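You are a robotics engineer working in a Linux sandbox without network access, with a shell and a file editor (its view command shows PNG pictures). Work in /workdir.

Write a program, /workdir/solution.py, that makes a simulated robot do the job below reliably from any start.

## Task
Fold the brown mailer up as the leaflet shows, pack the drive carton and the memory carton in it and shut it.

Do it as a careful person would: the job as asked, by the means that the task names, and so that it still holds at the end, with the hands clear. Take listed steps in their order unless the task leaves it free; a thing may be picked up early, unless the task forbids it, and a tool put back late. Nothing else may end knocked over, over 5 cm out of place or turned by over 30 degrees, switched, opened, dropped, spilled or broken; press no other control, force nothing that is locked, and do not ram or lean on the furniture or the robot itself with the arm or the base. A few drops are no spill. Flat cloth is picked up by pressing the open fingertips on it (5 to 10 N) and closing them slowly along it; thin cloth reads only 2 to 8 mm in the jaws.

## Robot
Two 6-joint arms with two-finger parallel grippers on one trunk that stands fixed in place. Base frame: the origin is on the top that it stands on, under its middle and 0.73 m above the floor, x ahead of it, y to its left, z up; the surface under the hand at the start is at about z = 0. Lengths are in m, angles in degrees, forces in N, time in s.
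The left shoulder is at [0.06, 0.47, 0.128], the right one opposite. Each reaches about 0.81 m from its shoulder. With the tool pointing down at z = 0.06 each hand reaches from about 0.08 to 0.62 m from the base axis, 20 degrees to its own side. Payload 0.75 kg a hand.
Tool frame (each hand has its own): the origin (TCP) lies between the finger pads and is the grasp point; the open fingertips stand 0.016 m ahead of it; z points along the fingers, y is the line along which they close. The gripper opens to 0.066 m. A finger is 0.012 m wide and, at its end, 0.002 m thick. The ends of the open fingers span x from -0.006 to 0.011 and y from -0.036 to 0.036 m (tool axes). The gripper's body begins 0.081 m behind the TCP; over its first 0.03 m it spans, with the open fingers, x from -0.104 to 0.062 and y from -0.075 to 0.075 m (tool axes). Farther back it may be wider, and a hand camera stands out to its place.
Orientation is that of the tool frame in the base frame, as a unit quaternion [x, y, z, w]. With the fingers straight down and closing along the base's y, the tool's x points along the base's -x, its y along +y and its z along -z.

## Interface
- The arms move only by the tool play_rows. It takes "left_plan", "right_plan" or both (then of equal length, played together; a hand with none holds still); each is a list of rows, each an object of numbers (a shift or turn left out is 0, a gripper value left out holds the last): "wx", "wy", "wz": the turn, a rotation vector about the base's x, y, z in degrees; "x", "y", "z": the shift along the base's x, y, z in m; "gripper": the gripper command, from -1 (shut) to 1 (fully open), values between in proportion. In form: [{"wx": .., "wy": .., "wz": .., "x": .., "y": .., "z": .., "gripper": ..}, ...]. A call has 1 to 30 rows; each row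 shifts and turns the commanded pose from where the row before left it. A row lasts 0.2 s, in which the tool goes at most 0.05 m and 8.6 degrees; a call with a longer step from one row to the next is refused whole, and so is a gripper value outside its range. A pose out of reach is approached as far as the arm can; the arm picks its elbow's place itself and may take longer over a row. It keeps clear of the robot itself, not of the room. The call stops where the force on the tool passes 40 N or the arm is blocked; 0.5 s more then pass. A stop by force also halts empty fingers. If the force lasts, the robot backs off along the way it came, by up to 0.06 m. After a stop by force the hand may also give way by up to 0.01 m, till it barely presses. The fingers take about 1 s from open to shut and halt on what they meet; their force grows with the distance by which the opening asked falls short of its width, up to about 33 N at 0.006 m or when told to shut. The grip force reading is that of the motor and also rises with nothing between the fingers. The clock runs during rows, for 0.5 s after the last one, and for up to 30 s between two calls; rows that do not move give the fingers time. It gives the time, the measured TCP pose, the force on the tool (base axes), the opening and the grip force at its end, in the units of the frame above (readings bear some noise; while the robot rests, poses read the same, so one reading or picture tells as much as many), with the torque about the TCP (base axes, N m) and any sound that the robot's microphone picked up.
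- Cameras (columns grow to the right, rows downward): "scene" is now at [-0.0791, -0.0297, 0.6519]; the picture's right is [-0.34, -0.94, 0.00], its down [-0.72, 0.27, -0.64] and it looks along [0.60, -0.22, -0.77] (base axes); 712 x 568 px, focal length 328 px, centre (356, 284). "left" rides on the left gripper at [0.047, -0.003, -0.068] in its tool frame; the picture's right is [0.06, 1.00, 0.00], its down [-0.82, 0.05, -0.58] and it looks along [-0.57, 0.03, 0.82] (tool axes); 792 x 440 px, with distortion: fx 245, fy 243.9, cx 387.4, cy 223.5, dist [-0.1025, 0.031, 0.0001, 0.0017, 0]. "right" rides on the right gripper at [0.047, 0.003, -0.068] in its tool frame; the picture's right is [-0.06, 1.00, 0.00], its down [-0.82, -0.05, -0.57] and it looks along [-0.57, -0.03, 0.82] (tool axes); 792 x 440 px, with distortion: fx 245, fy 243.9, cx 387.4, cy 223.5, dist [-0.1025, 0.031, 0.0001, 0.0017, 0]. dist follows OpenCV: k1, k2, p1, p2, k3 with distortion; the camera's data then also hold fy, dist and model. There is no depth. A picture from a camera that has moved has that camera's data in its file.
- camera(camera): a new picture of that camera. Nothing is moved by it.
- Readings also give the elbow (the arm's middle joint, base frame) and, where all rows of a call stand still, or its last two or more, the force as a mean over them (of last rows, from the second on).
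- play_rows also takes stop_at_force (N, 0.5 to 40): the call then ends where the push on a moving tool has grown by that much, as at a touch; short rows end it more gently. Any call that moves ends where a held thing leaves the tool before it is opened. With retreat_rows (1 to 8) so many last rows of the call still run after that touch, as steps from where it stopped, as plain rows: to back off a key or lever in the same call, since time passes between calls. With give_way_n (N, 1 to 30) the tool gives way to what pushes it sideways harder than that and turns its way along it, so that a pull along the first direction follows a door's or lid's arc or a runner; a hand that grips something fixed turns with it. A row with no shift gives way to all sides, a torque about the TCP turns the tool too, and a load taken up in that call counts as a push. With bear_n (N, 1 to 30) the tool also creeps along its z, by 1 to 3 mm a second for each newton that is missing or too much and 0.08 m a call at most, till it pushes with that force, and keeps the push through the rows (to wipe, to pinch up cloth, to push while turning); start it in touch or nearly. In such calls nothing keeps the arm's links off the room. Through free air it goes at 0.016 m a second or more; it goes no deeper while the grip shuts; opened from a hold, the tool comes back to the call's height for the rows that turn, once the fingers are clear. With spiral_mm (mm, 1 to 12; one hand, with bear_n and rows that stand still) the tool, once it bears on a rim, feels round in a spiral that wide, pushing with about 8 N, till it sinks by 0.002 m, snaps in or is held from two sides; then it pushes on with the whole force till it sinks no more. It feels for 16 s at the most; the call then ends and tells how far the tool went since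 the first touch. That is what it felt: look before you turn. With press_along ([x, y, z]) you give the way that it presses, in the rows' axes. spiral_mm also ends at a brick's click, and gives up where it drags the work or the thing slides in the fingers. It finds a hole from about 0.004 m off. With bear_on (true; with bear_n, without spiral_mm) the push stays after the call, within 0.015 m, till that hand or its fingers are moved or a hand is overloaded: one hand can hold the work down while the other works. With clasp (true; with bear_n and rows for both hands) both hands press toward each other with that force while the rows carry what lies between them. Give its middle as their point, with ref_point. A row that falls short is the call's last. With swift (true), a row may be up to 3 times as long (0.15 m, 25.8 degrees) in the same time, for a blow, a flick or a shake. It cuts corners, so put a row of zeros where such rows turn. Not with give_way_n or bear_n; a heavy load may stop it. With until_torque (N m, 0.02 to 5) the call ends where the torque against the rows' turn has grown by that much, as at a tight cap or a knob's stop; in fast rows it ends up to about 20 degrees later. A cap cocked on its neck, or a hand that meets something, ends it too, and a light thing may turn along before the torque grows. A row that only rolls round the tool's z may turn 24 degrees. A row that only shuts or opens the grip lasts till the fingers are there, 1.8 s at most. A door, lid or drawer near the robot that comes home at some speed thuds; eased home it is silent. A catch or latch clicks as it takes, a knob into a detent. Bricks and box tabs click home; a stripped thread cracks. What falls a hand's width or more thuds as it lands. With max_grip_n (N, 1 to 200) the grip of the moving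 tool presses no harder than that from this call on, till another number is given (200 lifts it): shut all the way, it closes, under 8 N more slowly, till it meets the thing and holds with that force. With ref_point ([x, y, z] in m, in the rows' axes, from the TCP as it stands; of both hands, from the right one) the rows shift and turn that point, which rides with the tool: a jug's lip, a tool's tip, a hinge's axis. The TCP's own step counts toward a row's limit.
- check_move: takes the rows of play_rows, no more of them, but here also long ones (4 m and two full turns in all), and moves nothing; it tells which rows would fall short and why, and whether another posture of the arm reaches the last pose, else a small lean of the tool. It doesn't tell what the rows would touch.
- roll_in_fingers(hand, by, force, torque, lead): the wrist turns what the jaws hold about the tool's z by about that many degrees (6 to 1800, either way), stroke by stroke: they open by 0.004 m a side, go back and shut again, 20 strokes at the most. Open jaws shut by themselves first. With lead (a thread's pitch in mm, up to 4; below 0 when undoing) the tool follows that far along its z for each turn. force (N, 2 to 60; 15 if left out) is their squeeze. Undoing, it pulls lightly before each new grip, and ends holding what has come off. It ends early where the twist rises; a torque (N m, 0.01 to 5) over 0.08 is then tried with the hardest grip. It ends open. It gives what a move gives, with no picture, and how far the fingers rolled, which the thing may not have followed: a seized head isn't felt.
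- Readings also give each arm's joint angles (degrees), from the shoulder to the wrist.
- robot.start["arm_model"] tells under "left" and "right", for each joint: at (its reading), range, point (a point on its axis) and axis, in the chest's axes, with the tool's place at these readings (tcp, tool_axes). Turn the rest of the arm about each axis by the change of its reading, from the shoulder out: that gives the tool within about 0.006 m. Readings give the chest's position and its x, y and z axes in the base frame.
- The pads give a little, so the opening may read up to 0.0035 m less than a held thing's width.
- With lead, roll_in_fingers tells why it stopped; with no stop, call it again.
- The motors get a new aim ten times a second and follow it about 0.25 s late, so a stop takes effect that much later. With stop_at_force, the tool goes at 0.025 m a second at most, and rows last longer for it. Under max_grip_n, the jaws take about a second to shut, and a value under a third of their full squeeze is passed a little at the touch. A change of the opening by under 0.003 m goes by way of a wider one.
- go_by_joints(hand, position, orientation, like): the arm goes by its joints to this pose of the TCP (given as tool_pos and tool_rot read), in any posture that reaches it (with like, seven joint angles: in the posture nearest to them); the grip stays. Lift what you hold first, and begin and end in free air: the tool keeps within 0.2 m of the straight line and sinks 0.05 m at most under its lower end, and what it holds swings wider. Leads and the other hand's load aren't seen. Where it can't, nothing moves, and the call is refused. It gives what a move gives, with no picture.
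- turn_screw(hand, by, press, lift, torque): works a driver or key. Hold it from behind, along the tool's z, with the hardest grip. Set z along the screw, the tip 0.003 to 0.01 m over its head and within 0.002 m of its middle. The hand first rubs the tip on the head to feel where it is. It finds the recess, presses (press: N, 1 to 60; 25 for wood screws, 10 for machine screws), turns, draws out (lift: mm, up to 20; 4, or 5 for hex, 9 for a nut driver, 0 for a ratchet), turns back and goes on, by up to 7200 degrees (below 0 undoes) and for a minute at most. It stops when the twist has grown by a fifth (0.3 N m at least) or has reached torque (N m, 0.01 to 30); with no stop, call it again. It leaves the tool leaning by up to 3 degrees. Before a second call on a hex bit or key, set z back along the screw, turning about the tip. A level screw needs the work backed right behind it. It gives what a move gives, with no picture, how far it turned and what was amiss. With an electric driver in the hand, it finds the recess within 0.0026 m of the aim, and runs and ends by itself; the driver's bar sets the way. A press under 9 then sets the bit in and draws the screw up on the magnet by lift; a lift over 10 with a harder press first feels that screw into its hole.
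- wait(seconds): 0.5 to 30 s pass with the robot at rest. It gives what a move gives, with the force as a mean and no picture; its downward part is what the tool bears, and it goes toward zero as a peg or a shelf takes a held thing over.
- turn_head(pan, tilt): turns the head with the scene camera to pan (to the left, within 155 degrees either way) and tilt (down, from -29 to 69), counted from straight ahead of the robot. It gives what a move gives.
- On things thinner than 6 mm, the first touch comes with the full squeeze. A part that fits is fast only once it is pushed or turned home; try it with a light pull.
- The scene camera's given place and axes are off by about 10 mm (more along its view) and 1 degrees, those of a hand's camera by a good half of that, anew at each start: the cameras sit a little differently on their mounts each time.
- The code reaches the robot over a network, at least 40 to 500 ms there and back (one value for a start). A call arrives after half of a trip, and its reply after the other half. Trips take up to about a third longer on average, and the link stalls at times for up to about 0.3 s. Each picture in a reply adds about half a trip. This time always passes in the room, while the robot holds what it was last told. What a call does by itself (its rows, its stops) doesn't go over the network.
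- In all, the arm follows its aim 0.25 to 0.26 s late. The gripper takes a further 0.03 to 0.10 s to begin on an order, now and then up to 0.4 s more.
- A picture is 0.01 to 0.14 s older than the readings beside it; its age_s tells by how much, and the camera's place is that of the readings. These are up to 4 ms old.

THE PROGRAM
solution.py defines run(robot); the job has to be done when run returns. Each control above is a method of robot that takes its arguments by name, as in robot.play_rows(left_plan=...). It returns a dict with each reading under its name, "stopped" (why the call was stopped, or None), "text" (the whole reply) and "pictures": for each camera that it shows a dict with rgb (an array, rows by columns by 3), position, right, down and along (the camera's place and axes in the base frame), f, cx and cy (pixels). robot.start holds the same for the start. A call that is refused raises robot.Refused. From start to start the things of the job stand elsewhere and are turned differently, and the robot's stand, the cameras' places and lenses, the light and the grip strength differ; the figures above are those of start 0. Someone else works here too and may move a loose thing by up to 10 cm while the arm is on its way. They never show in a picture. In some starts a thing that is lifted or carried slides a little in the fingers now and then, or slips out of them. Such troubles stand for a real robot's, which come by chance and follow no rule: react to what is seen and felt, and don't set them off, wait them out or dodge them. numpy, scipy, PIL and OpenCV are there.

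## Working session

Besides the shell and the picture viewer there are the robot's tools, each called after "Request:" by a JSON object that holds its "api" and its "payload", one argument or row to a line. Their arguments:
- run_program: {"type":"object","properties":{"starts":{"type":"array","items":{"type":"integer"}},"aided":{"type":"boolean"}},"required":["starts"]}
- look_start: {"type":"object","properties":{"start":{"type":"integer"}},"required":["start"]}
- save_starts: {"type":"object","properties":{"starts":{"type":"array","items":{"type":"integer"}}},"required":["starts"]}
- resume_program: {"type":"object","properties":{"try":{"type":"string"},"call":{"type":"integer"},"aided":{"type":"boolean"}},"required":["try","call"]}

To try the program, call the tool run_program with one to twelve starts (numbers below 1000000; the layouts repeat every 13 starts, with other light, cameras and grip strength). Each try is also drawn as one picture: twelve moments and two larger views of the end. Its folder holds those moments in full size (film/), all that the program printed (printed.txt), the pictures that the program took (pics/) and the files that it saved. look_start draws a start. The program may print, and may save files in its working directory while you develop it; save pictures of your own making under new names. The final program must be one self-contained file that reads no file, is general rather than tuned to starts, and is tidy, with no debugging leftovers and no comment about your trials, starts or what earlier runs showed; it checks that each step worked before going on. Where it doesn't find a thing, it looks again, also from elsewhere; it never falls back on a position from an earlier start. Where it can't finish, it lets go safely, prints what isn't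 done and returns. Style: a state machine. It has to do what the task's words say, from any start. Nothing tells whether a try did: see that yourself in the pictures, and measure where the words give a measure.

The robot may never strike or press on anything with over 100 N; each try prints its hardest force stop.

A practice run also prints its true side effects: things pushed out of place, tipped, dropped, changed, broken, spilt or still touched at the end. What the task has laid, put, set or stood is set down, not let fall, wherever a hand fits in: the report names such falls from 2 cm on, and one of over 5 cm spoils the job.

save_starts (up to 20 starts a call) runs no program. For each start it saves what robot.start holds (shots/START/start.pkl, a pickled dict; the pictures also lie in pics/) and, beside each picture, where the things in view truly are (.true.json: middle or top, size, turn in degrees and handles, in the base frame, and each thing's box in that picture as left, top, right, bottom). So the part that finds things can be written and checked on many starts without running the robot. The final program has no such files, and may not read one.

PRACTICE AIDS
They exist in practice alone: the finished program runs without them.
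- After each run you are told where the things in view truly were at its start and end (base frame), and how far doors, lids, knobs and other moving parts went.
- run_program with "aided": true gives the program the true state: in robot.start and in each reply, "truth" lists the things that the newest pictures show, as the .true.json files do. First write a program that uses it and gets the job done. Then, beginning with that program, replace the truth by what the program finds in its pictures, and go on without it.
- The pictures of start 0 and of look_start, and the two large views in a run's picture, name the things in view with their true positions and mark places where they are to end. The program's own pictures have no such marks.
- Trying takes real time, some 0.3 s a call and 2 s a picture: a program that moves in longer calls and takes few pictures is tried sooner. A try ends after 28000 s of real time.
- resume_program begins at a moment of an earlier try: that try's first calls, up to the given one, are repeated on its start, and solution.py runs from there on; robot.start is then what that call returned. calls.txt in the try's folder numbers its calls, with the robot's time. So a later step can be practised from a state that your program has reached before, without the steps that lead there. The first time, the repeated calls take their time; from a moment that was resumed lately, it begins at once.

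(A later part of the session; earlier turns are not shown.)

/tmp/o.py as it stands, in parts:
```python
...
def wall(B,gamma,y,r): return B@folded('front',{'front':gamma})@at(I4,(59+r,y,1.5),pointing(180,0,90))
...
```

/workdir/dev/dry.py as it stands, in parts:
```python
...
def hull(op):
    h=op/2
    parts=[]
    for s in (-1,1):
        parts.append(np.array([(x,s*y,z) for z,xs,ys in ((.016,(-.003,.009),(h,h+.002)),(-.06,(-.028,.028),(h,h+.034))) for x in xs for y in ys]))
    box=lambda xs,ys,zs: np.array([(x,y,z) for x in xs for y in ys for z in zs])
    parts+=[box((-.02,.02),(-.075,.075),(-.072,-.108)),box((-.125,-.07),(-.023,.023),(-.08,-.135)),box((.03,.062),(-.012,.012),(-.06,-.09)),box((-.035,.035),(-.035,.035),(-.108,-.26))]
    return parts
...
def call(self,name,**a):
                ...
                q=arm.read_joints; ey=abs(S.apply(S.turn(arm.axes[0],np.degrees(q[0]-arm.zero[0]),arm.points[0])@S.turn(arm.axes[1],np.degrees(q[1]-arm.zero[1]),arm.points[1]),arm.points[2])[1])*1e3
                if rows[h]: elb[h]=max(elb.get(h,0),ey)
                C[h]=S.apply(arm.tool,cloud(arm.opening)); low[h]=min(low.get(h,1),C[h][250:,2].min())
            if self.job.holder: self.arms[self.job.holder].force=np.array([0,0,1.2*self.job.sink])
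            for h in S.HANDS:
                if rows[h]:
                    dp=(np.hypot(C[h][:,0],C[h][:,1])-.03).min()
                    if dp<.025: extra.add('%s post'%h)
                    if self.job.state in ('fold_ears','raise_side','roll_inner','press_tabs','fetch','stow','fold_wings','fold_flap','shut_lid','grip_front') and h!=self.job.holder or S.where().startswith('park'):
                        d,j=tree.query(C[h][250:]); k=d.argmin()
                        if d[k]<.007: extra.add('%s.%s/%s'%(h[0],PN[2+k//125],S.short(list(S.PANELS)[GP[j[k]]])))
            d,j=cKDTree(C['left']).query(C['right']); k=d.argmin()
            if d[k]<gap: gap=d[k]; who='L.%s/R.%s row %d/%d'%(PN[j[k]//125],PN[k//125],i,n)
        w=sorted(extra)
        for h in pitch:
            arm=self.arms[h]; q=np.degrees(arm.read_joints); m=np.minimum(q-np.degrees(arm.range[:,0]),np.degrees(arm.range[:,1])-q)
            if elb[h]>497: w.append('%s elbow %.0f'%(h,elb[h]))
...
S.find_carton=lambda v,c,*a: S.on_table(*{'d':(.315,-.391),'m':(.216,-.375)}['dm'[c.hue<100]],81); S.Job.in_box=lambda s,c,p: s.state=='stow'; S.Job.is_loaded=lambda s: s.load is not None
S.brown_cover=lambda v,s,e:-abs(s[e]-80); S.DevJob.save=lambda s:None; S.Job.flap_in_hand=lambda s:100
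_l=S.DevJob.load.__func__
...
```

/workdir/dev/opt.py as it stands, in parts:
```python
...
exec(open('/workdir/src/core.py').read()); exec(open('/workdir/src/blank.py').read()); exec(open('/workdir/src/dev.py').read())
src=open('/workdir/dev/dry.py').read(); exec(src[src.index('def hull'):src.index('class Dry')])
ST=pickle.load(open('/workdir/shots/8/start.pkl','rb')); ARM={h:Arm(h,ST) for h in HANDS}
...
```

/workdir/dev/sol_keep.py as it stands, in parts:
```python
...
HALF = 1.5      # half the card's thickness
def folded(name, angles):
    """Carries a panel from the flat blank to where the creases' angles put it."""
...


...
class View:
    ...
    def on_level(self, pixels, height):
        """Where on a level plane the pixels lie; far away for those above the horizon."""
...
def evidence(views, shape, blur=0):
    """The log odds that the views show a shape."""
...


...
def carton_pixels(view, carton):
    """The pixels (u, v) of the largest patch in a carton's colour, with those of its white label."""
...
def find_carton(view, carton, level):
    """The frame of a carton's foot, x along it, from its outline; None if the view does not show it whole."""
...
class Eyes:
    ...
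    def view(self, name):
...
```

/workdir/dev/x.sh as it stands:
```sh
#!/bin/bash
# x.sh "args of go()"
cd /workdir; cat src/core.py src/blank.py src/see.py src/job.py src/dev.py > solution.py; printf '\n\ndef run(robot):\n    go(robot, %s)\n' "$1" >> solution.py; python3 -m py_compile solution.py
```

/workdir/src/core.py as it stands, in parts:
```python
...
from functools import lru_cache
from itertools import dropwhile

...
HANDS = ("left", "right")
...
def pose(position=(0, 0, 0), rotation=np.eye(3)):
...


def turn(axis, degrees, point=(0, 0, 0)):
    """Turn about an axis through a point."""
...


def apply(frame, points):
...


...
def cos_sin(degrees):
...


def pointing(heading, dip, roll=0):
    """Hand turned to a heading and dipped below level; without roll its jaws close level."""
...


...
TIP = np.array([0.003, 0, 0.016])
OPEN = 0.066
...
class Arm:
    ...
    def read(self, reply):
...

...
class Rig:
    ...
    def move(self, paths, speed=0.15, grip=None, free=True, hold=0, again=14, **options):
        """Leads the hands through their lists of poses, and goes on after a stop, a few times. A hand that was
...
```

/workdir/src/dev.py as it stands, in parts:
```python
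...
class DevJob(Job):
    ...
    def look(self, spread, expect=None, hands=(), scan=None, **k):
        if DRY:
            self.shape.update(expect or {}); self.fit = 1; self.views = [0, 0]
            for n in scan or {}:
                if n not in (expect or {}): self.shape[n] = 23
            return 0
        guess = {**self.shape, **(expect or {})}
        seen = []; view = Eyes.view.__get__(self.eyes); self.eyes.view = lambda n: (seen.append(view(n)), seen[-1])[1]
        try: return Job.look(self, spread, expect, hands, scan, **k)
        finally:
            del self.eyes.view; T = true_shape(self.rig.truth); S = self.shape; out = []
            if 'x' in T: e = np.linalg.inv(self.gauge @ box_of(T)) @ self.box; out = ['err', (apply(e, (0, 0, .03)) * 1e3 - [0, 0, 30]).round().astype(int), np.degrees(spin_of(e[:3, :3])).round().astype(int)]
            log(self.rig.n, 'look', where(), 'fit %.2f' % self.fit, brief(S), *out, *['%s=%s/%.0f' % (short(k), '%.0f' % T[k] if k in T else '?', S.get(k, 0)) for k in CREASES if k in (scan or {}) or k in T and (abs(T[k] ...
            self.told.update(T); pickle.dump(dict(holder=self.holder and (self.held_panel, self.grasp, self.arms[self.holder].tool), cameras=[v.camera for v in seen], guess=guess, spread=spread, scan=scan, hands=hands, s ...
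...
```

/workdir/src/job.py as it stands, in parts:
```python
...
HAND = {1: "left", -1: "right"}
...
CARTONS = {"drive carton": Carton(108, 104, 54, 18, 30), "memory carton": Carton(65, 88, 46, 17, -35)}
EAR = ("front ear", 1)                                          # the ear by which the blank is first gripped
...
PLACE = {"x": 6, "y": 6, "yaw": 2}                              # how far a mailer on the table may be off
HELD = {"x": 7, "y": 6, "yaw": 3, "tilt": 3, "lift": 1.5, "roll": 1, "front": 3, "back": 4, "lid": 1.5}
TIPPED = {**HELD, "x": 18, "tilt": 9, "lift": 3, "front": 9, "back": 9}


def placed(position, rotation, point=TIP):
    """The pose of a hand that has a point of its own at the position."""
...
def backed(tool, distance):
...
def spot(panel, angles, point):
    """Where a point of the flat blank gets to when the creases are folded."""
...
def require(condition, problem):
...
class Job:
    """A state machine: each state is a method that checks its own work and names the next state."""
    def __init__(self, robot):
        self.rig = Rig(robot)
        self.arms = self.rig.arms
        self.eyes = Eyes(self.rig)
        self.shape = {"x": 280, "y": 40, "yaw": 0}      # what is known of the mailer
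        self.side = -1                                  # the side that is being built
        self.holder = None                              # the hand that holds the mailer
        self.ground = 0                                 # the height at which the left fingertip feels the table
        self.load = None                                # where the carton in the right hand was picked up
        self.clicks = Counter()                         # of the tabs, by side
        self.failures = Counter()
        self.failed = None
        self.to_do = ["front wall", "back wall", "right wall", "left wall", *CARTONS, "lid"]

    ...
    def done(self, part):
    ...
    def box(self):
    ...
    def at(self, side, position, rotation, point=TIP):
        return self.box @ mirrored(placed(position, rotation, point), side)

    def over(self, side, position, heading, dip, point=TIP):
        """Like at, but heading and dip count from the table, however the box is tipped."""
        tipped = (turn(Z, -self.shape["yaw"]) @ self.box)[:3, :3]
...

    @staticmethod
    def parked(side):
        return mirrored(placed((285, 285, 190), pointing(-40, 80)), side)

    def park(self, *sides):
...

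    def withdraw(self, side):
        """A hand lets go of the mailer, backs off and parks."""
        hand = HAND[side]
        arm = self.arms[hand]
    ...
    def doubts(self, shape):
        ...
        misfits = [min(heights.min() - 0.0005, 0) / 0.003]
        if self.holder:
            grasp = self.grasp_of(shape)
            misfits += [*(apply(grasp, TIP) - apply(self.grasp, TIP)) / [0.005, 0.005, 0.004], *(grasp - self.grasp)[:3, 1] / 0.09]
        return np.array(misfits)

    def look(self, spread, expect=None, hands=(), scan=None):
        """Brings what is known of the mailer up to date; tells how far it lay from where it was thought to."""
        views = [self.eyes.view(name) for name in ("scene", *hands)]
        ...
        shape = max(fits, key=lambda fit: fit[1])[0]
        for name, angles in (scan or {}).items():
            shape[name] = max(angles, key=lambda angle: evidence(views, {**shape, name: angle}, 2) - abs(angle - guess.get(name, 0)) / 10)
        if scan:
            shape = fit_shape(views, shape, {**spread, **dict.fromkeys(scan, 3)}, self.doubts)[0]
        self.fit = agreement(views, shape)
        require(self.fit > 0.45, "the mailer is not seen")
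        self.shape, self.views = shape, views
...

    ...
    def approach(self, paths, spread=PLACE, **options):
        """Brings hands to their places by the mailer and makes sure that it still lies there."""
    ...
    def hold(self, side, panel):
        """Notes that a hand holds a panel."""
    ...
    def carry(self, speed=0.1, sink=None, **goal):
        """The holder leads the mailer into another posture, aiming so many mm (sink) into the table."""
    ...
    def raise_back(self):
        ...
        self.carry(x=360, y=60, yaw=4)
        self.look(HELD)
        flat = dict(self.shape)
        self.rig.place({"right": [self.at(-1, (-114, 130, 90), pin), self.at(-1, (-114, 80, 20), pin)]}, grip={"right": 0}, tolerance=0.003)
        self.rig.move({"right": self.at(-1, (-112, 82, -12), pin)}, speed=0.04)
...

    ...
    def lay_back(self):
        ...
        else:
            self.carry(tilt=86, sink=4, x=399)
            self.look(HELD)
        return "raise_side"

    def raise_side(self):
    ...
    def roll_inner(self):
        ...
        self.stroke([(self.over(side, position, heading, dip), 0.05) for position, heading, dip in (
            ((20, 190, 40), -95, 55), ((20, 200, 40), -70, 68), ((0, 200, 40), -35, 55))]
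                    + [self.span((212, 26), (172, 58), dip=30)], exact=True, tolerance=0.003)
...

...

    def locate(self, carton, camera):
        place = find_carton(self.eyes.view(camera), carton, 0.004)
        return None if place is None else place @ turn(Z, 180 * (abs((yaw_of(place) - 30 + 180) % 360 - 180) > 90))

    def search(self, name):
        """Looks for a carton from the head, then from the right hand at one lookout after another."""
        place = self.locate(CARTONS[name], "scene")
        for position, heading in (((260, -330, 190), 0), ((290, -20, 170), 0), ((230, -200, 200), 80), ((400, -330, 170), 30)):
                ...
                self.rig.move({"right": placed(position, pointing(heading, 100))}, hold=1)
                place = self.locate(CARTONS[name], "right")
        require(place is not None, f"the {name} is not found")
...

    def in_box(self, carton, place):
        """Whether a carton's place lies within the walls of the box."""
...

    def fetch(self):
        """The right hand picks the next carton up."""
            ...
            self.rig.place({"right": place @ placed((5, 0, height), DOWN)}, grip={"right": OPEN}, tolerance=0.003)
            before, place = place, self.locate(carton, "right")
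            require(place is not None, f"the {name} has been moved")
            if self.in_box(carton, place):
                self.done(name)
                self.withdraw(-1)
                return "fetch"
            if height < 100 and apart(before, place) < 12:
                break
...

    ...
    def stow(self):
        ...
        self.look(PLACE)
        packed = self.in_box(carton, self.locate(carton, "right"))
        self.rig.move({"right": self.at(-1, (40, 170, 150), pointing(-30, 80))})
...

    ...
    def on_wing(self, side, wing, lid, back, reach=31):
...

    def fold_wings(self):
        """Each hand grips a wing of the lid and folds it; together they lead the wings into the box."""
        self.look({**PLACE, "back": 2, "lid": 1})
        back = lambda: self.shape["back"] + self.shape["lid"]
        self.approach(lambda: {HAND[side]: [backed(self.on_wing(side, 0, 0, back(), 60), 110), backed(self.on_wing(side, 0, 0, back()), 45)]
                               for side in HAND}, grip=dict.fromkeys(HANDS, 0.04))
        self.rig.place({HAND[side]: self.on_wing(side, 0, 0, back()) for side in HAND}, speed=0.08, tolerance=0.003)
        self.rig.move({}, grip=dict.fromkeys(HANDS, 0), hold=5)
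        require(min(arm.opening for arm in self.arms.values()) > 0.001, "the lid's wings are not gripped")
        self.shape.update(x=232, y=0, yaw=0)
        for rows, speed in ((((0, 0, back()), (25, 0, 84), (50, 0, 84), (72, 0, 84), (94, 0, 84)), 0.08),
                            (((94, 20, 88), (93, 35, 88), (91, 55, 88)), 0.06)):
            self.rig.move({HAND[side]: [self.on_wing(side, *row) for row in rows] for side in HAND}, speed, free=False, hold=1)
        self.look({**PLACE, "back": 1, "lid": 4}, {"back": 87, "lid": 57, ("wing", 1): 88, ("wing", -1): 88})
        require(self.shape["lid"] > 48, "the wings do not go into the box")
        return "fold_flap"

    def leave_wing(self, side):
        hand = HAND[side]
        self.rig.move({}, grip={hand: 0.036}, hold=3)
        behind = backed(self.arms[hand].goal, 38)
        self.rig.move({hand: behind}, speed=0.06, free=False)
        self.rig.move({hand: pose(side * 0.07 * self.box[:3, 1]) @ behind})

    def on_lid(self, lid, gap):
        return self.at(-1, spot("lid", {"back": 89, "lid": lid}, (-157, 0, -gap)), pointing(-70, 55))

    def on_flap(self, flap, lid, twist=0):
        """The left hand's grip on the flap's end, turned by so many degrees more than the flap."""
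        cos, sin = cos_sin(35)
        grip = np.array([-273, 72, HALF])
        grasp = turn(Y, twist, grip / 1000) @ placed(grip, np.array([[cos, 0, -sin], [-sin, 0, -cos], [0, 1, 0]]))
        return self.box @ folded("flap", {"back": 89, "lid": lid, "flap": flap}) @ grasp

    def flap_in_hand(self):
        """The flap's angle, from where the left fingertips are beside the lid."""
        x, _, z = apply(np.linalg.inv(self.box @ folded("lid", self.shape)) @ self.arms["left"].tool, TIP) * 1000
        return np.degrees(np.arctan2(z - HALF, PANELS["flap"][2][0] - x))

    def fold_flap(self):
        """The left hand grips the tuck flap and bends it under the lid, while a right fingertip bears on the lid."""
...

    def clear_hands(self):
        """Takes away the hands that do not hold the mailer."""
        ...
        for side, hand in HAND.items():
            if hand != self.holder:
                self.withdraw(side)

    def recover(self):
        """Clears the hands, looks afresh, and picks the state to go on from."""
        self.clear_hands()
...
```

```bash
cd /workdir; cp src/job.py dev/job_092.py; python3 - <<'EOF'
import re
s=open('src/job.py').read()
def rep(a,b,n=1):
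    global s
    assert s.count(a)>=1,a
    s=s.replace(a,b) if n==0 else s.replace(a,b,n)
rep('''            ((20, 190, 40), -95, 55), ((20, 200, 40), -70, 68), ((0, 200, 40), -35, 55))]''',
    '''            ((30, 200, 35), -95, 62), ((40, 215, 25), -65, 76), ((30, 215, 30), -15, 62), ((10, 205, 35), -22, 42))]''')
rep('''*CARTONS, "lid"]''','''*CARTONS, "lid wings", "tuck flap", "lid"]''')
rep('''        for name, angles in (scan or {}).items():
            shape[name] = max(angles, key=lambda angle: evidence(views, {**shape, name: angle}, 2) - abs(angle - guess.get(name, 0)) / 10)
        if scan:
''','''        if scan:
            shape = max(({**shape, **dict(zip(scan, angles))} for angles in product(*scan.values())),
                        key=lambda other: evidence(views, other, 2) - sum(abs(other[name] - guess.get(name, 0)) for name in scan) / 10)
''')
rep('''            self.carry(tilt=86, sink=4, x=399)
            self.look(HELD)
        return "raise_side"
''','''            self.carry(tilt=86, sink=4, x=399, y=0, yaw=0)
            self.look(HELD)
        return "roll_inner" if self.shape.get(("outer", self.side), 0) > 30 else "raise_side"
''')
rep('''        self.look(HELD)
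        self.done("left wall")
''','''        self.look(HELD, scan={("outer", 1): (52, 90), ("top", 1): (40, 80), ("inner", 1): (60, 100)})
        require(self.shape["outer", 1] > 75, "the left wall springs open")
        self.done("left wall")
''')
a=s.index('    def in_box('); b=s.index('    def fetch(')
s=s[:a]+'''    def in_box(self, carton, view):
        """Whether all that a view shows of a carton lies within the walls of the box."""
        pixels = carton_pixels(view, carton)
        if not len(pixels):
            return False
        spots = (view.on_level(pixels, 0.022) - self.box[:2, 3]) @ self.box[:2, :2]
        return (np.abs(spots) < [0.068, 0.097]).all(1).mean() > 0.97

'''+s[b:]
rep('''    def locate(self, carton, camera):
        place = find_carton(self.eyes.view(camera), carton, 0.004)
''','''    @staticmethod
    def locate(carton, view):
        place = find_carton(view, carton, 0.004)
''')
rep('''self.locate(CARTONS[name], "scene")''','''self.locate(CARTONS[name], self.eyes.view("scene"))''')
rep('''self.locate(CARTONS[name], "right")''','''self.locate(CARTONS[name], self.eyes.view("right"))''')
rep('''            before, place = place, self.locate(carton, "right")
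            require(place is not None, f"the {name} has been moved")
            if self.in_box(carton, place):
                self.done(name)
                self.withdraw(-1)
                return "fetch"
''','''            view = self.eyes.view("right")
            if self.in_box(carton, view):
                self.done(name)
                self.withdraw(-1)
                return "fetch"
            before, place = place, self.locate(carton, view)
            require(place is not None, f"the {name} has been moved")
''')
rep('''self.in_box(carton, self.locate(carton, "right"))''','''self.in_box(carton, self.eyes.view("right"))''')
a=s.index('    def fold_wings('); b=s.index('    def clear_hands(')
s=s[:a]+'''    def fold_wings(self):
        """Each hand grips a wing of the lid and folds it; together they lead the wings into the box."""
        def astride(side, reach=31):
            return self.on_wing(side, self.shape.get(("wing", side), 0), self.shape["lid"], self.shape["back"], reach)

        self.look({**PLACE, "back": 2, "lid": 1})
        self.approach(lambda: {HAND[side]: [backed(astride(side, 60), 110), backed(astride(side), 45)] for side in HAND},
                      grip=dict.fromkeys(HANDS, 0.04))
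        self.rig.place({HAND[side]: astride(side) for side in HAND}, speed=0.08, tolerance=0.003)
        self.rig.move({}, grip=dict.fromkeys(HANDS, 0), hold=5)
        require(min(arm.opening for arm in self.arms.values()) > 0.001, "the lid's wings are not gripped")
        self.shape.update(x=232, y=0, yaw=0)
        self.rig.move({HAND[side]: [self.on_wing(side, max(wing, self.shape.get(("wing", side), 0)), 0, 84) for wing in (0, 25, 50, 72, 94)]
                       for side in HAND}, speed=0.08, free=False, hold=1)
        self.rig.move({HAND[side]: [self.on_wing(side, wing, lid, 88) for wing, lid in ((94, 20), (93, 35), (91, 50))]
                       for side in HAND}, speed=0.06, free=False, hold=1)
        self.look({**PLACE, "back": 1, "lid": 4}, {"back": 87, "lid": 52, ("wing", 1): 88, ("wing", -1): 88})
        require(self.shape["lid"] > 42, "the wings do not go into the box")
        self.done("lid wings")
        return "turn_box"

    def leave_lid(self, side):
        hand = HAND[side]
        self.rig.move({}, grip={hand: 0.036}, hold=3)
        behind = backed(self.arms[hand].goal, 38)
        self.rig.move({hand: behind}, speed=0.06, free=False)
        self.rig.move({hand: pose(side * 0.07 * self.box[:3, 1]) @ behind})

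    def turn_box(self):
        """The right hand keeps its wing, and turns the box by it so that the left one can reach the flap."""
        self.leave_lid(1)
        self.hold(-1, "floor")
        self.carry(0.06, x=245, y=5, yaw=-22)
        self.rig.move({"left": self.at(1, (40, 190, 170), pointing(-130, 35))})
        self.look({"x": 10, "y": 10, "yaw": 5, "back": 1, "lid": 3})
        return "grip_flap"

    def on_lid(self, lid, gap):
        return self.at(-1, spot("lid", {"back": 89, "lid": lid}, (-157, 0, -gap)), pointing(-70, 55))

    def on_flap(self, flap, lid, twist=0):
        """The left hand's grip on the flap's end, turned by so many degrees more than the flap."""
        cos, sin = cos_sin(26)
        grip = np.array([-275, 73, HALF])
        grasp = turn(Y, twist, grip / 1000) @ placed(grip, np.array([[cos, 0, -sin], [-sin, 0, -cos], [0, 1, 0]]))
        return self.box @ folded("flap", {"back": 89, "lid": lid, "flap": flap}) @ grasp

    def grip_flap(self):
        """The left hand grips the end of the tuck flap, and holds the lid by it, half open."""
        flap, lid = self.shape.get("flap", 0), self.shape["lid"] + self.shape["back"] - 89
        self.rig.place({"left": [pose(gap * self.box[:3, 1]) @ self.on_flap(flap, lid) for gap in (0.08, 0.03)]},
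                       grip={"left": 0.05 if lid < 60 else 0.032}, tolerance=0.003)
        self.rig.place({"left": self.on_flap(flap, lid)}, speed=0.08)
        self.rig.move({}, grip={"left": 0}, hold=5)
        require(self.arms["left"].opening > 0.001, "the tuck flap is not gripped")
        if self.holder:
            self.leave_lid(-1)
            self.holder = None
        self.shape.update(x=245, y=5, yaw=-20)
        self.rig.move({"left": self.on_flap(flap, 48)}, speed=0.05)
        self.look({**PLACE, "back": 1, "lid": 2}, {"back": 87, "lid": 50})
        return "tuck_flap"

    def slide(self, shift):
        self.shape.update(x=self.shape["x"] + 1000 * shift[0], y=self.shape["y"] + 1000 * shift[1])

    def feel_lid(self):
        """The fingertips that hold the bent flap tell the lid's angle, and where the box has got to."""
        tip = apply(self.arms["left"].tool, TIP)
        lid = min(range(30, 80), key=lambda lid: abs(apply(self.on_flap(104, lid), TIP)[2] - tip[2]))
        self.slide(tip - apply(self.on_flap(104, lid), TIP))
        return lid

    def tuck_flap(self):
        """With a right fingertip on the lid, the left hand bends the flap under it and lowers it behind the front
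        wall. Both push the box back as they do: that keeps the back wall leaning outward, and the gap wide."""
        self.rig.place({"right": [self.at(-1, (60, 170, 190), pointing(-120, 55)), self.on_lid(48, 70), self.on_lid(48, 12)]}, grip={"right": 0})
        self.rig.move({"right": self.on_lid(48, -3)}, speed=0.04)
        self.rig.move({"left": [self.on_flap(flap, 48, flap / 12) for flap in (20, 40, 60, 80, 104) if flap > self.shape.get("flap", 0)]},
                      speed=0.08, free=False, hold=1)
        for twist in (9, 16, 22):
            self.feel_lid()
            paths = {"left": [], "right": []}
            for lid, shove in ((54, 0.008), (61, 0.005), (68, 0.004)):
                self.slide(-shove * self.box[:3, 0])
                paths["left"].append(self.on_flap(104, lid, twist))
                paths["right"].append(self.on_lid(lid, -4))
            self.rig.move(paths, speed=0.03, free=("left",), hold=2)
            if self.feel_lid() > 64:
                break
            self.rig.move({"left": self.on_flap(104, 52, twist), "right": self.on_lid(52, -3)}, speed=0.04, free=False, hold=1)
        self.rig.move({"left": self.on_flap(94, 68), "right": self.on_lid(72, -5)}, speed=0.03, free=False, grip={"left": 0.01}, hold=3)
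        self.rig.move({"left": backed(self.on_flap(94, 68), 45)}, speed=0.05, free=False)
        self.rig.move({"right": self.on_lid(79, -6)}, speed=0.03, free=False, hold=1)
        self.look_at_lid(lid=80, flap=90)
        require(self.is_tucked(), "the tuck flap is not behind the front wall")
        self.done("tuck flap")
        return "press_lid"

    def look_at_lid(self, **expect):
        """Looks at the lid and its flap from the side, with the left hand."""
        self.rig.move({"left": self.at(1, (115, 190, 115), pointing(-110, 75))}, grip={"left": OPEN}, hold=1)
        self.look({**PLACE, "yaw": 4, "back": 2, "lid": 6}, expect, hands=["left"], scan={"lid": range(0, 99, 4), "flap": range(0, 105, 6)})

    def is_tucked(self):
        x, _, z = spot("flap", self.shape, (-294, 0, HALF))
        return x < 68 and z < 60

    def press_lid(self):
        """A fingertip presses the lid home."""
        press = pointing(-100, 40)
        self.rig.place({"left": [self.at(1, (70, 150, 135), press), self.at(1, (40, 60, 125), press)]}, grip={"left": 0}, tolerance=0.004)
        self.rig.move({"left": self.at(1, (42, 60, 56), press)}, speed=0.04, hold=3)
        self.rig.move({"left": self.at(1, (42, 60, 100), press), "right": pose(0.04 * Z) @ self.arms["right"].tool}, speed=0.05, free=False)
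        self.rig.move({"left": self.at(1, (70, 150, 135), press), "right": self.parked(-1)})
        self.look_at_lid(back=86, lid=93, flap=86)
        require(self.is_tucked() and self.shape["back"] + self.shape["lid"] > 174, "the lid does not stay shut")
        self.park(1)
        self.done("tuck flap")
        self.done("lid")
        return "done"

'''+s[b:]
rep('''            if hand != self.holder:
                self.withdraw(side)
''','''            if hand != self.holder:
                if self.failed in LID_STATES:
                    self.leave_lid(side)
                self.withdraw(side)
''')
rep('''        if self.holder:
            self.look(TIPPED)
            if self.failed in ("raise_side", "roll_inner"):
                return "raise_side"
            if self.failed in ("hand_over", "leave_wall", "set_down"):
                return self.failed
''','''        if self.failed in LID_STATES:
            self.look_at_lid()
            if self.shape["lid"] > 30:
                return "press_lid" if self.is_tucked() else "grip_flap"
            self.look(PLACE, scan={("wing", side): range(0, 95, 6) for side in HAND})
            return "fold_wings" if max(self.shape["wing", side] for side in HAND) > 20 else "fetch"
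        if self.holder:
            if self.failed in ("roll_inner", "hand_over", "leave_wall"):
                self.shape.update({("outer", self.side): 52, ("top", self.side): 40, ("inner", self.side): 50})
            self.look(TIPPED)
            if self.failed in ("lay_back", "raise_side", "roll_inner", "hand_over", "leave_wall"):
                return "lay_back"
            if self.failed == "set_down":
                return "set_down"
''')
rep('''TIPPED = {**HELD, "x": 18, "tilt": 9, "lift": 3, "front": 9, "back": 9}
''','''TIPPED = {**HELD, "x": 18, "tilt": 9, "lift": 3, "front": 9, "back": 9}
LID_STATES = ("fold_wings", "turn_box", "grip_flap", "tuck_flap", "press_lid")
''')
open('src/job.py','w').write(s)
c=open('src/core.py').read().replace('from itertools import dropwhile','from itertools import dropwhile, product'); open('src/core.py','w').write(c)
d=open('dev/dry.py').read()
d=d.replace("'fold_wings','fold_flap','shut_lid',","'fold_wings','turn_box','grip_flap','tuck_flap','press_lid',").replace("; S.Job.flap_in_hand=lambda s:100","")
open('dev/dry.py','w').write(d)
EOF
dev/x.sh ""; GAP=.015 python3 dev/dry.py
```

```text
The mailer is folded, packed and shut.
3 WARN survey+3 right elbow 497
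5 WARN survey+17 left elbow 501 right elbow 501
11 WARN survey+19 left elbow 501 right elbow 501
35 WARN grip_front+8 l.cam/l.fe
36 WARN grip_front+9 l.cam/l.fe
37 WARN grip_front+11 l.cam/l.fe
40 WARN raise_back+7 right body low 10
69 WARN roll_inner+15 gap 14 L.d405/R.rail row 5/6
70 WARN roll_inner+17 gap 12 L.d405/R.rail row 0/5
71 WARN roll_inner+18 gap 14 L.d405/R.rail row 7/8
72 WARN seat_tabs+3 gap 14 L.d405/R.rail row 0/5
73 WARN seat_tabs+4 gap 14 L.d405/R.rail row 0/5
74 WARN seat_tabs+6 gap 2 L.d405/R.wrist row 8/11
75 WARN seat_tabs+8 gap 2 L.d405/R.wrist row 0/8
80 WARN hand_over+7 left elbow 523
83 WARN push_ear+14 l.cam/l.w l.rail/l.w
104 WARN seat_tabs+6 gap 10 L.rail/R.rail row 7/10
108 WARN leave_wall+5 left elbow 502
141 WARN fetch+11 right elbow 527
142 WARN fetch+11 right elbow 523
143 WARN fetch+21 right elbow 502
146 WARN fetch+26 right elbow 524
147 WARN stow+5 right elbow 516
156 WARN fold_wings+6 left elbow 504 right elbow 503
159 WARN fold_wings+12 gap 9 L.d405/R.d405 row 4/23
160 WARN fold_wings+14 gap 14 L.rail/R.rail row 5/15
166 WARN grip_flap+3 l.cam/l.in
167 WARN grip_flap+5 l.rail/l.in l.wrist/l.in
168 WARN grip_flap+6 l.rail/l.in
172 WARN grip_flap+12 l.rail/l.in
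175 WARN tuck_flap+5 l.rail/l.in
176 WARN tuck_flap+14 r.rail/Flap left body low -2
177 WARN tuck_flap+18 l.rail/l.in r.rail/Flap left body low -4
178 WARN tuck_flap+19 l.rail/l.in left body low -0
179 WARN tuck_flap+20 r.rail/Flap
180 WARN look_at_lid+2 left limit [ 37.  23.  77.  15.  81. 174.]
181 WARN press_lid+3 left limit [ 42.  17.  99.  56.  65. 174.]
182 WARN press_lid+4 l.rail/l.in left limit [ 42.  24. 103.  61.  59. 174.]
183 WARN press_lid+5 l.rail/l.in left limit [ 42.  19. 101.  57.  63. 174.]
184 WARN press_lid+6 left limit [ 29.  17.  97.  52.  76. 174.]
185 WARN look_at_lid+2 left limit [ 37.  23.  77.  15.  81. 174.]
186 WARN press_lid+9 left elbow 499 left limit [ 36. -21. 116.   5.  72. 174.]
PRINT The mailer is folded, packed and shut.
```

```bash
cd /workdir; python3 - <<'EOF'
s=open('src/job.py').read()
s=s.replace('cos, sin = cos_sin(26)','cos, sin = cos_sin(28)').replace('self.at(1, (115, 190, 115), pointing(-110, 75))','self.at(1, (100, 175, 105), pointing(-100, 52))')
open('src/job.py','w').write(s)
d=open('src/dev.py').read()
d=d.replace("if n not in (expect or {}): self.shape[n] = 23","if n == EAR and n not in (expect or {}): self.shape[n] = 23")
open('src/dev.py','w').write(d)
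d=open('dev/dry.py').read()
d=d.replace("box((-.125,-.07),(-.023,.023),(-.08,-.135))","np.array([(x,y,z) for z,xs in ((-.08,(-.104,-.07)),(-.135,(-.135,-.07))) for x in xs for y in (-.023,.023)])")
open('dev/dry.py','w').write(d)
EOF
dev/x.sh ""; GAP=.015 python3 dev/dry.py | tail -16; python3 dev/dry.py v | tail -42 | cut -c1-200
```

```text
83 WARN push_ear+14 l.cam/l.w l.rail/l.w
104 WARN seat_tabs+6 gap 10 L.rail/R.rail row 7/10
108 WARN leave_wall+5 left elbow 502
141 WARN fetch+11 right elbow 527
142 WARN fetch+11 right elbow 523
143 WARN fetch+21 right elbow 502
146 WARN fetch+26 right elbow 524
147 WARN stow+5 right elbow 516
156 WARN fold_wings+6 left elbow 504 right elbow 503
159 WARN fold_wings+12 gap 8 L.d405/R.d405 row 4/23
160 WARN fold_wings+14 gap 14 L.rail/R.rail row 5/15
176 WARN tuck_flap+14 r.rail/Flap
177 WARN tuck_flap+18 r.rail/Flap
179 WARN tuck_flap+20 r.rail/Flap
PRINT The mailer is folded, packed and shut.

158 WARN fold_wings+9 gap 16 L.d405/R.d405 row 0/5
158 mv fold_wings+9 L[-71 118 139] e[0 0 0] F[ 0  0 16] o0.0 [ 72  -3 108  -2  64 -18] R[ -71 -118  139] e[0 0 0] F[0 0 4] o0.0 [ 72  -3 108  -2  64 -18]
159 WARN fold_wings+12 gap 8 L.d405/R.d405 row 4/23
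159 mv fold_wings+12 L[-43  85 142] e[0 0 0] F[ 0  0 16] o0.0 [  70   11   89    3   82 -115] R[-43 -85 142] e[0 0 0] F[0 0 4] o0.0 [  70   11   89    3   82 -115]
160 WARN fold_wings+14 gap 14 L.rail/R.rail row 5/15
160 mv fold_wings+14 L[15 86 92] e[0 0 0] F[ 0  0 16] o0.0 [  46   43   66   41  113 -133] R[ 15 -86  92] e[0 0 0] F[0 0 4] o0.0 [  46   43   66   41  113 -133]
160 == turn_box clock 0
161 mv leave_lid+2 L[15 86 92] e[0 0 0] F[ 0  0 16] o36.0 [  46   43   66   41  113 -133]
162 mv leave_lid+4 L[ 48  86 112] e[0 0 0] F[ 0  0 16] o36.0 [  44   47   54   42  120 -130]
163 mv leave_lid+5 L[ 48 156 112] e[0 0 0] F[ 0  0 16] o36.0 [  38   37   73   36  116 -141]
164 mv turn_box+4 R[ -5 -81  92] e[0 0 0] r[0 0 0] F[0 0 0] o0.0 [  44   31   89   51   92 -128]
165 mv turn_box+5 L[ 40 190 170] e[0 0 0] F[ 0  0 16] o36.0 [  26   31   70   45  111 -122]
165 == grip_flap clock 0
166 mv grip_flap+3 L[ 55 103 165] e[0 0 0] F[ 0  0 16] o50.0 [  34   28  124  127   92 -105]
167 mv grip_flap+5 L[ 55  73 165] e[0 0 0] F[ 0  0 16] o50.0 [  39   29  123  132   89 -105]
168 mv grip_flap+6 L[ 55  73 165] e[0 0 0] F[ 0  0 16] o0.0 [  39   29  123  132   89 -105]
169 mv leave_lid+2 R[ 15 -86  92] e[0 0 0] r[0 0 0] F[0 0 0] o36.0 [  44   31   89   51   92 -128]
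170 mv leave_lid+4 R[ 48 -86 112] e[0 0 0] r[0 0 0] F[0 0 0] o36.0 [  40   31   83   49   98 -127]
171 mv leave_lid+5 R[  48 -156  112] e[0 0 0] r[0 0 0] F[0 0 0] o36.0 [  36   21  101   46   96 -135]
172 mv grip_flap+12 L[ 52  73 169] e[0 0 0] F[ 0  0 16] o0.0 [  39   27  125  134   90 -109]
172 == tuck_flap clock 0
173 mv tuck_flap+3 R[-44   0  98] e[0 0 0] F[0 0 0] o0.0 [ 81  14 101 -29  37  49]
174 mv tuck_flap+4 R[-33   0  87] e[0 0 0] F[0 0 0] o0.0 [ 79  15 102 -29  35  49]
175 mv tuck_flap+5 L[ 42  73 109] e[0 0 0] F[ 0  0 16] o0.0 [ 38  15 117  87  52  33]
176 WARN tuck_flap+14 r.rail/Flap
176 mv tuck_flap+14 L[51 73 71] e[0 0 0] F[ 0  0 16] o0.0 [ 36  23 112  80  59  52] R[-27   0  76] e[0 0 0] F[0 0 0] o0.0 [ 81  16 103 -31  34  53]
177 WARN tuck_flap+18 r.rail/Flap
177 mv tuck_flap+18 L[58 73 73] e[0 0 0] F[ 0  0 16] o10.0/0 [ 38  20 118  91  53  27] R[-26   0  73] e[0 0 0] F[0 0 0] o0.0 [ 80  16 103 -32  33  53]
178 mv tuck_flap+19 L[ 51 113  93] e[0 0 0] F[ 0  0 16] o10.0/0 [ 32  15 121  85  57  29]
179 WARN tuck_flap+20 r.rail/Flap
179 mv tuck_flap+20 R[-25   0  67] e[0 0 0] F[0 0 0] o0.0 [ 80  17 104 -32  33  54]
180 mv look_at_lid+2 L[100 175 105] e[0 0 0] F[ 0  0 16] o66.0 [  29   21   90   40   74 -104]
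180 == press_lid clock 0
181 mv press_lid+3 L[ 40  60 125] e[0 0 0] F[ 0  0 16] o0.0 [  42   17   99   56   65 -104]
182 mv press_lid+4 L[42 60 56] e[0 0 0] F[ 0  0 16] o0.0 [  42   24  103   61   59 -115]
183 mv press_lid+5 L[ 42  60 100] e[0 0 0] F[ 0  0 16] o0.0 [  42   19  101   57   63 -108] R[-25   0 107] e[0 0 0] F[0 0 0] o0.0 [ 80  13 100 -28  39  48]
184 mv press_lid+6 L[ 70 150 135] e[0 0 0] F[ 0  0 16] o0.0 [  29   17   97   52   76 -110] R[ 154 -259  190] e[0 0 0] F[0 0 0] o0.0 [ 39 -19 114   0  75  -1]
185 mv look_at_lid+2 L[100 175 105] e[0 0 0] F[ 0  0 16] o66.0 [  29   21   90   40   74 -104]
186 mv press_lid+9 L[-41 277 190] e[0 0 0] F[ 0  0 16] o66.0 [ 39 -19 114   0  75  -1]
PRINT The mailer is folded, packed and shut.
186 == end clock 0
```

```bash
cd /workdir; dev/x.sh "verbose=('grip_flap','tuck_flap','press_lid'), cams=('left',)"; df -h /workdir | tail -1; du -sh runs
```

```text
/dev/vda        252G  3.6G   78G   5% /
2.1G	runs
```

Request:
{"api": "run_program", "payload": {
  "starts": [14,15,17,19,20,21,22,23,25,29],
  "aided": true
}}

```text
start 14: the program ran to its end; ended at 425 s after 192 calls; force stops 5, the hardest at 56 N; side effects: none; picture: runs/092_start14/film.png
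truly, at the start (base frame, m): brown mailer middle [0.221, 0.018, 0.002], turned 58.0 degrees; drive carton middle [0.23, -0.295, 0.013], turned -134.0 degrees; brown mailer inside top [0.218, 0.02, 0.003], turned 58.0 degrees; memory carton middle [0.302, -0.365, 0.013], turned -134.0 degrees; order tray middle [0.266, -0.33, 0.006], turned -134.0 degrees; brown mailer right inner wall middle [0.327, 0.187, 0.002], turned to 0.0 degrees (shut 90.0, open 0.0); brown mailer right wall top middle [0.309, 0.158, 0.002], turned to 0.0 degrees (shut 90.0, open 0.0); brown mailer left front ear middle [0.232, -0.132, 0.002], turned to -0.0 degrees (shut 90.0, open 0.0); brown mailer right back ear middle [0.21, 0.168, 0.002], turned to 0.0 degrees (shut 90.0, open 0.0); brown mailer right outer wall middle [0.29, 0.128, 0.002], turned to -0.0 degrees (shut 90.0, open 0.0); brown mailer left inner wall middle [0.115, -0.15, 0.002], turned to 0.0 degrees (shut 90.0, open 0.0); brown mailer right lid wing middle [0.127, 0.208, 0.002], turned to 0.0 degrees (shut 90.0, open 0.0); brown mailer left wall top middle [0.133, -0.121, 0.002], turned to 0.0 degrees (shut 90.0, open 0.0); brown mailer left outer wall middle [0.152, -0.092, 0.002], turned to -0.0 degrees (shut 90.0, open 0.0); brown mailer right front ear middle [0.361, 0.074, 0.002], turned to -0.0 degrees (shut 90.0, open 0.0)
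truly, at the end (base frame, m): brown mailer middle [0.23, 0.04, 0.002], turned 97.0 degrees; drive carton middle [0.234, -0.297, 0.013], turned -135.0 degrees; brown mailer inside top [0.226, 0.039, 0.003], turned 97.0 degrees; memory carton middle [0.304, -0.368, 0.013], turned -135.0 degrees; brown mailer right lid wing middle [0.159, 0.143, 0.123], turned to 1.2 degrees (shut 90.0, open 0.0); brown mailer right front ear middle [0.261, 0.158, 0.034], turned to 44.3 degrees (shut 90.0, open 0.0); brown mailer right inner wall middle [0.207, 0.237, 0.002], turned to 0.3 degrees (shut 90.0, open 0.0); brown mailer right wall top middle [0.211, 0.203, 0.002], turned to 0.6 degrees (shut 90.0, open 0.0); brown mailer right outer wall middle [0.215, 0.169, 0.002], turned to 0.1 degrees (shut 90.0, open 0.0); brown mailer right back ear middle [0.158, 0.153, 0.032], turned to 1.2 degrees (shut 90.0, open 0.0); order tray middle [0.269, -0.333, 0.006], turned -136.0 degrees; brown mailer left lid wing middle [0.184, -0.077, 0.123], turned to -0.3 degrees (shut 90.0, open 0.0); brown mailer tuck flap middle [0.172, 0.033, 0.207], turned to 0.5 degrees (shut 90.0, open 0.0); brown mailer lid middle [0.172, 0.033, 0.122], turned to 0.0 degrees (shut 90.0, open 0.0); brown mailer front wall middle [0.292, 0.047, 0.033], turned to 83.4 degrees (shut 90.0, open 0.0); brown mailer left wall top middle [0.241, -0.055, 0.065], turned to 79.6 degrees (shut 90.0, open 0.0)
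truly, parts that move: brown mailer right inner wall turns from 90 (shut) to 0 (open) degrees: 0 at the start, 0 to 0.3 on the way, 0.3 at the end; brown mailer right wall top turns from 90 (shut) to 0 (open) degrees: 0 at the start, 0 to 1.1 on the way, 0.6 at the end; brown mailer left front ear turns from 90 (shut) to 0 (open) degrees: -0 at the start, -3.7 to 165.1 on the way, 89.6 at the end; brown mailer right back ear turns from 90 (shut) to 0 (open) degrees: 0 at the start, 0 to 2.5 on the way, 1.2 at the end; brown mailer right outer wall turns from 90 (shut) to 0 (open) degrees: -0 at the start, -5.6 to 1.4 on the way, 0.1 at the end; brown mailer left inner wall turns from 90 (shut) to 0 (open) degrees: 0 at the start, -11 to 110.4 on the way, 99.7 at the end; brown mailer right lid wing turns from 90 (shut) to 0 (open) degrees: 0 at the start, 0 to 3.4 on the way, 1.2 at the end; brown mailer left wall top turns from 90 (shut) to 0 (open) degrees: 0 at the start, -11.1 to 97.5 on the way, 79.6 at the end
roll_inner: a hand does not get where it should: stopped in row 7 (right hand): the force on the tool passed its limit at 40 N
hand_over: the mailer is not seen
recover: the mailer is not seen
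recover: the mailer is not seen
recover: the mailer is not seen
recover: the mailer is not seen
Not done: right wall, left wall, drive carton, memory carton, lid wings, tuck flap, lid

start 15: the program ran to its end; ended at 416 s after 188 calls; force stops 6, the hardest at 56 N; side effects: none; picture: runs/092_start15/film.png
truly, at the start (base frame, m): brown mailer middle [0.324, 0.054, 0.002], turned 74.0 degrees; drive carton middle [0.316, -0.419, 0.013], turned 103.0 degrees; brown mailer inside top [0.32, 0.056, 0.003], turned 74.0 degrees; memory carton middle [0.218, -0.441, 0.013], turned 103.0 degrees; order tray middle [0.267, -0.43, 0.006], turned 103.0 degrees; brown mailer right inner wall middle [0.378, 0.246, 0.002], turned to 0.0 degrees (shut 90.0, open 0.0); brown mailer right wall top middle [0.369, 0.213, 0.002], turned to 0.0 degrees (shut 90.0, open 0.0); brown mailer right outer wall middle [0.359, 0.18, 0.002], turned to -0.0 degrees (shut 90.0, open 0.0); brown mailer right back ear middle [0.271, 0.195, 0.002], turned to 0.0 degrees (shut 90.0, open 0.0); brown mailer left inner wall middle [0.269, -0.137, 0.002], turned to 0.0 degrees (shut 90.0, open 0.0); brown mailer right front ear middle [0.443, 0.147, 0.002], turned to -0.0 degrees (shut 90.0, open 0.0); brown mailer left wall top middle [0.279, -0.104, 0.002], turned to 0.0 degrees (shut 90.0, open 0.0); brown mailer right lid wing middle [0.181, 0.21, 0.002], turned to 0.0 degrees (shut 90.0, open 0.0); brown mailer left front ear middle [0.376, -0.086, 0.002], turned to -0.0 degrees (shut 90.0, open 0.0)
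truly, at the end (base frame, m): brown mailer middle [0.427, 0.209, 0.002], turned 157.0 degrees; drive carton middle [0.316, -0.419, 0.013], turned 103.0 degrees; brown mailer inside top [0.425, 0.205, 0.003], turned 157.0 degrees; memory carton middle [0.218, -0.441, 0.013], turned 103.0 degrees; brown mailer right lid wing middle [0.274, 0.129, 0.098], turned to 1.1 degrees (shut 90.0, open 0.0); brown mailer right front ear middle [0.344, 0.315, 0.034], turned to 32.0 degrees (shut 90.0, open 0.0); brown mailer right back ear middle [0.285, 0.184, 0.026], turned to 1.0 degrees (shut 90.0, open 0.0); brown mailer right inner wall middle [0.243, 0.285, 0.008], turned to 0.6 degrees (shut 90.0, open 0.0); brown mailer right wall top middle [0.275, 0.272, 0.002], turned to 9.8 degrees (shut 90.0, open 0.0); brown mailer right outer wall middle [0.307, 0.259, 0.002], turned to -0.0 degrees (shut 90.0, open 0.0); brown mailer lid middle [0.376, 0.087, 0.097], turned to -0.5 degrees (shut 90.0, open 0.0); brown mailer tuck flap middle [0.356, 0.039, 0.165], turned to 1.0 degrees (shut 90.0, open 0.0); order tray middle [0.267, -0.43, 0.006], turned 103.0 degrees; brown mailer back wall middle [0.397, 0.137, 0.027], turned to 52.9 degrees (shut 90.0, open 0.0); brown mailer front wall middle [0.457, 0.281, 0.027], turned to 53.1 degrees (shut 90.0, open 0.0); brown mailer left front ear middle [0.538, 0.224, 0.041], turned to 85.0 degrees (shut 90.0, open 0.0)
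truly, parts that move: brown mailer right inner wall turns from 90 (shut) to 0 (open) degrees: 0 at the start, 0 to 14.1 on the way, 0.6 at the end; brown mailer right wall top turns from 90 (shut) to 0 (open) degrees: 0 at the start, 0 to 22.3 on the way, 9.8 at the end; brown mailer right outer wall turns from 90 (shut) to 0 (open) degrees: -0 at the start, -10.8 to 2.4 on the way, -0 at the end; brown mailer right back ear turns from 90 (shut) to 0 (open) degrees: 0 at the start, 0 to 2.3 on the way, 1 at the end; brown mailer left inner wall turns from 90 (shut) to 0 (open) degrees: 0 at the start, -8.8 to 7.3 on the way, 1.4 at the end; brown mailer right front ear turns from 90 (shut) to 0 (open) degrees: -0 at the start, -0 to 81.1 on the way, 32 at the end; brown mailer left wall top turns from 90 (shut) to 0 (open) degrees: 0 at the start, -11 to 38.4 on the way, 16.1 at the end; brown mailer right lid wing turns from 90 (shut) to 0 (open) degrees: 0 at the start, 0 to 2.5 on the way, 1.1 at the end
roll_inner: a hand does not get where it should: stopped in row 3 (right hand): the force on the tool passed its limit at 46 N
hand_over: the right wall is not double
lay_back: the mailer is not seen
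recover: the mailer is not seen
recover: the mailer is not seen
recover: the mailer is not seen
recover: the mailer is not seen
Not done: right wall, left wall, drive carton, memory carton, lid wings, tuck flap, lid

start 17: the program ran to its end; ended at 632 s after 246 calls; force stops 12, the hardest at 44 N; side effects: none; picture: runs/092_start17/film.png
truly, at the start (base frame, m): brown mailer middle [0.24, 0.087, 0.002], turned 93.0 degrees; drive carton middle [0.236, -0.3, 0.013], turned -154.0 degrees; brown mailer inside top [0.236, 0.087, 0.003], turned 93.0 degrees; memory carton middle [0.28, -0.39, 0.013], turned -154.0 degrees; brown mailer front wall middle [0.33, 0.092, 0.002], turned to 0.0 degrees (shut 90.0, open 0.0); brown mailer left front ear middle [0.336, -0.029, 0.002], turned to -0.0 degrees (shut 90.0, open 0.0); order tray middle [0.258, -0.345, 0.006], turned -154.0 degrees; brown mailer left outer wall middle [0.247, -0.043, 0.002], turned to -0.0 degrees (shut 90.0, open 0.0); brown mailer right front ear middle [0.322, 0.213, 0.002], turned to -0.0 degrees (shut 90.0, open 0.0); brown mailer left wall top middle [0.249, -0.077, 0.002], turned to 0.0 degrees (shut 90.0, open 0.0); brown mailer left inner wall middle [0.251, -0.112, 0.002], turned to 0.0 degrees (shut 90.0, open 0.0); brown mailer right outer wall middle [0.232, 0.217, 0.002], turned to -0.0 degrees (shut 90.0, open 0.0); brown mailer back wall middle [0.149, 0.082, 0.002], turned to -0.0 degrees (shut 90.0, open 0.0); brown mailer left back ear middle [0.158, -0.039, 0.002], turned to 0.0 degrees (shut 90.0, open 0.0); brown mailer right wall top middle [0.23, 0.252, 0.002], turned to 0.0 degrees (shut 90.0, open 0.0); brown mailer right back ear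 middle [0.144, 0.203, 0.002], turned to 0.0 degrees (shut 90.0, open 0.0)
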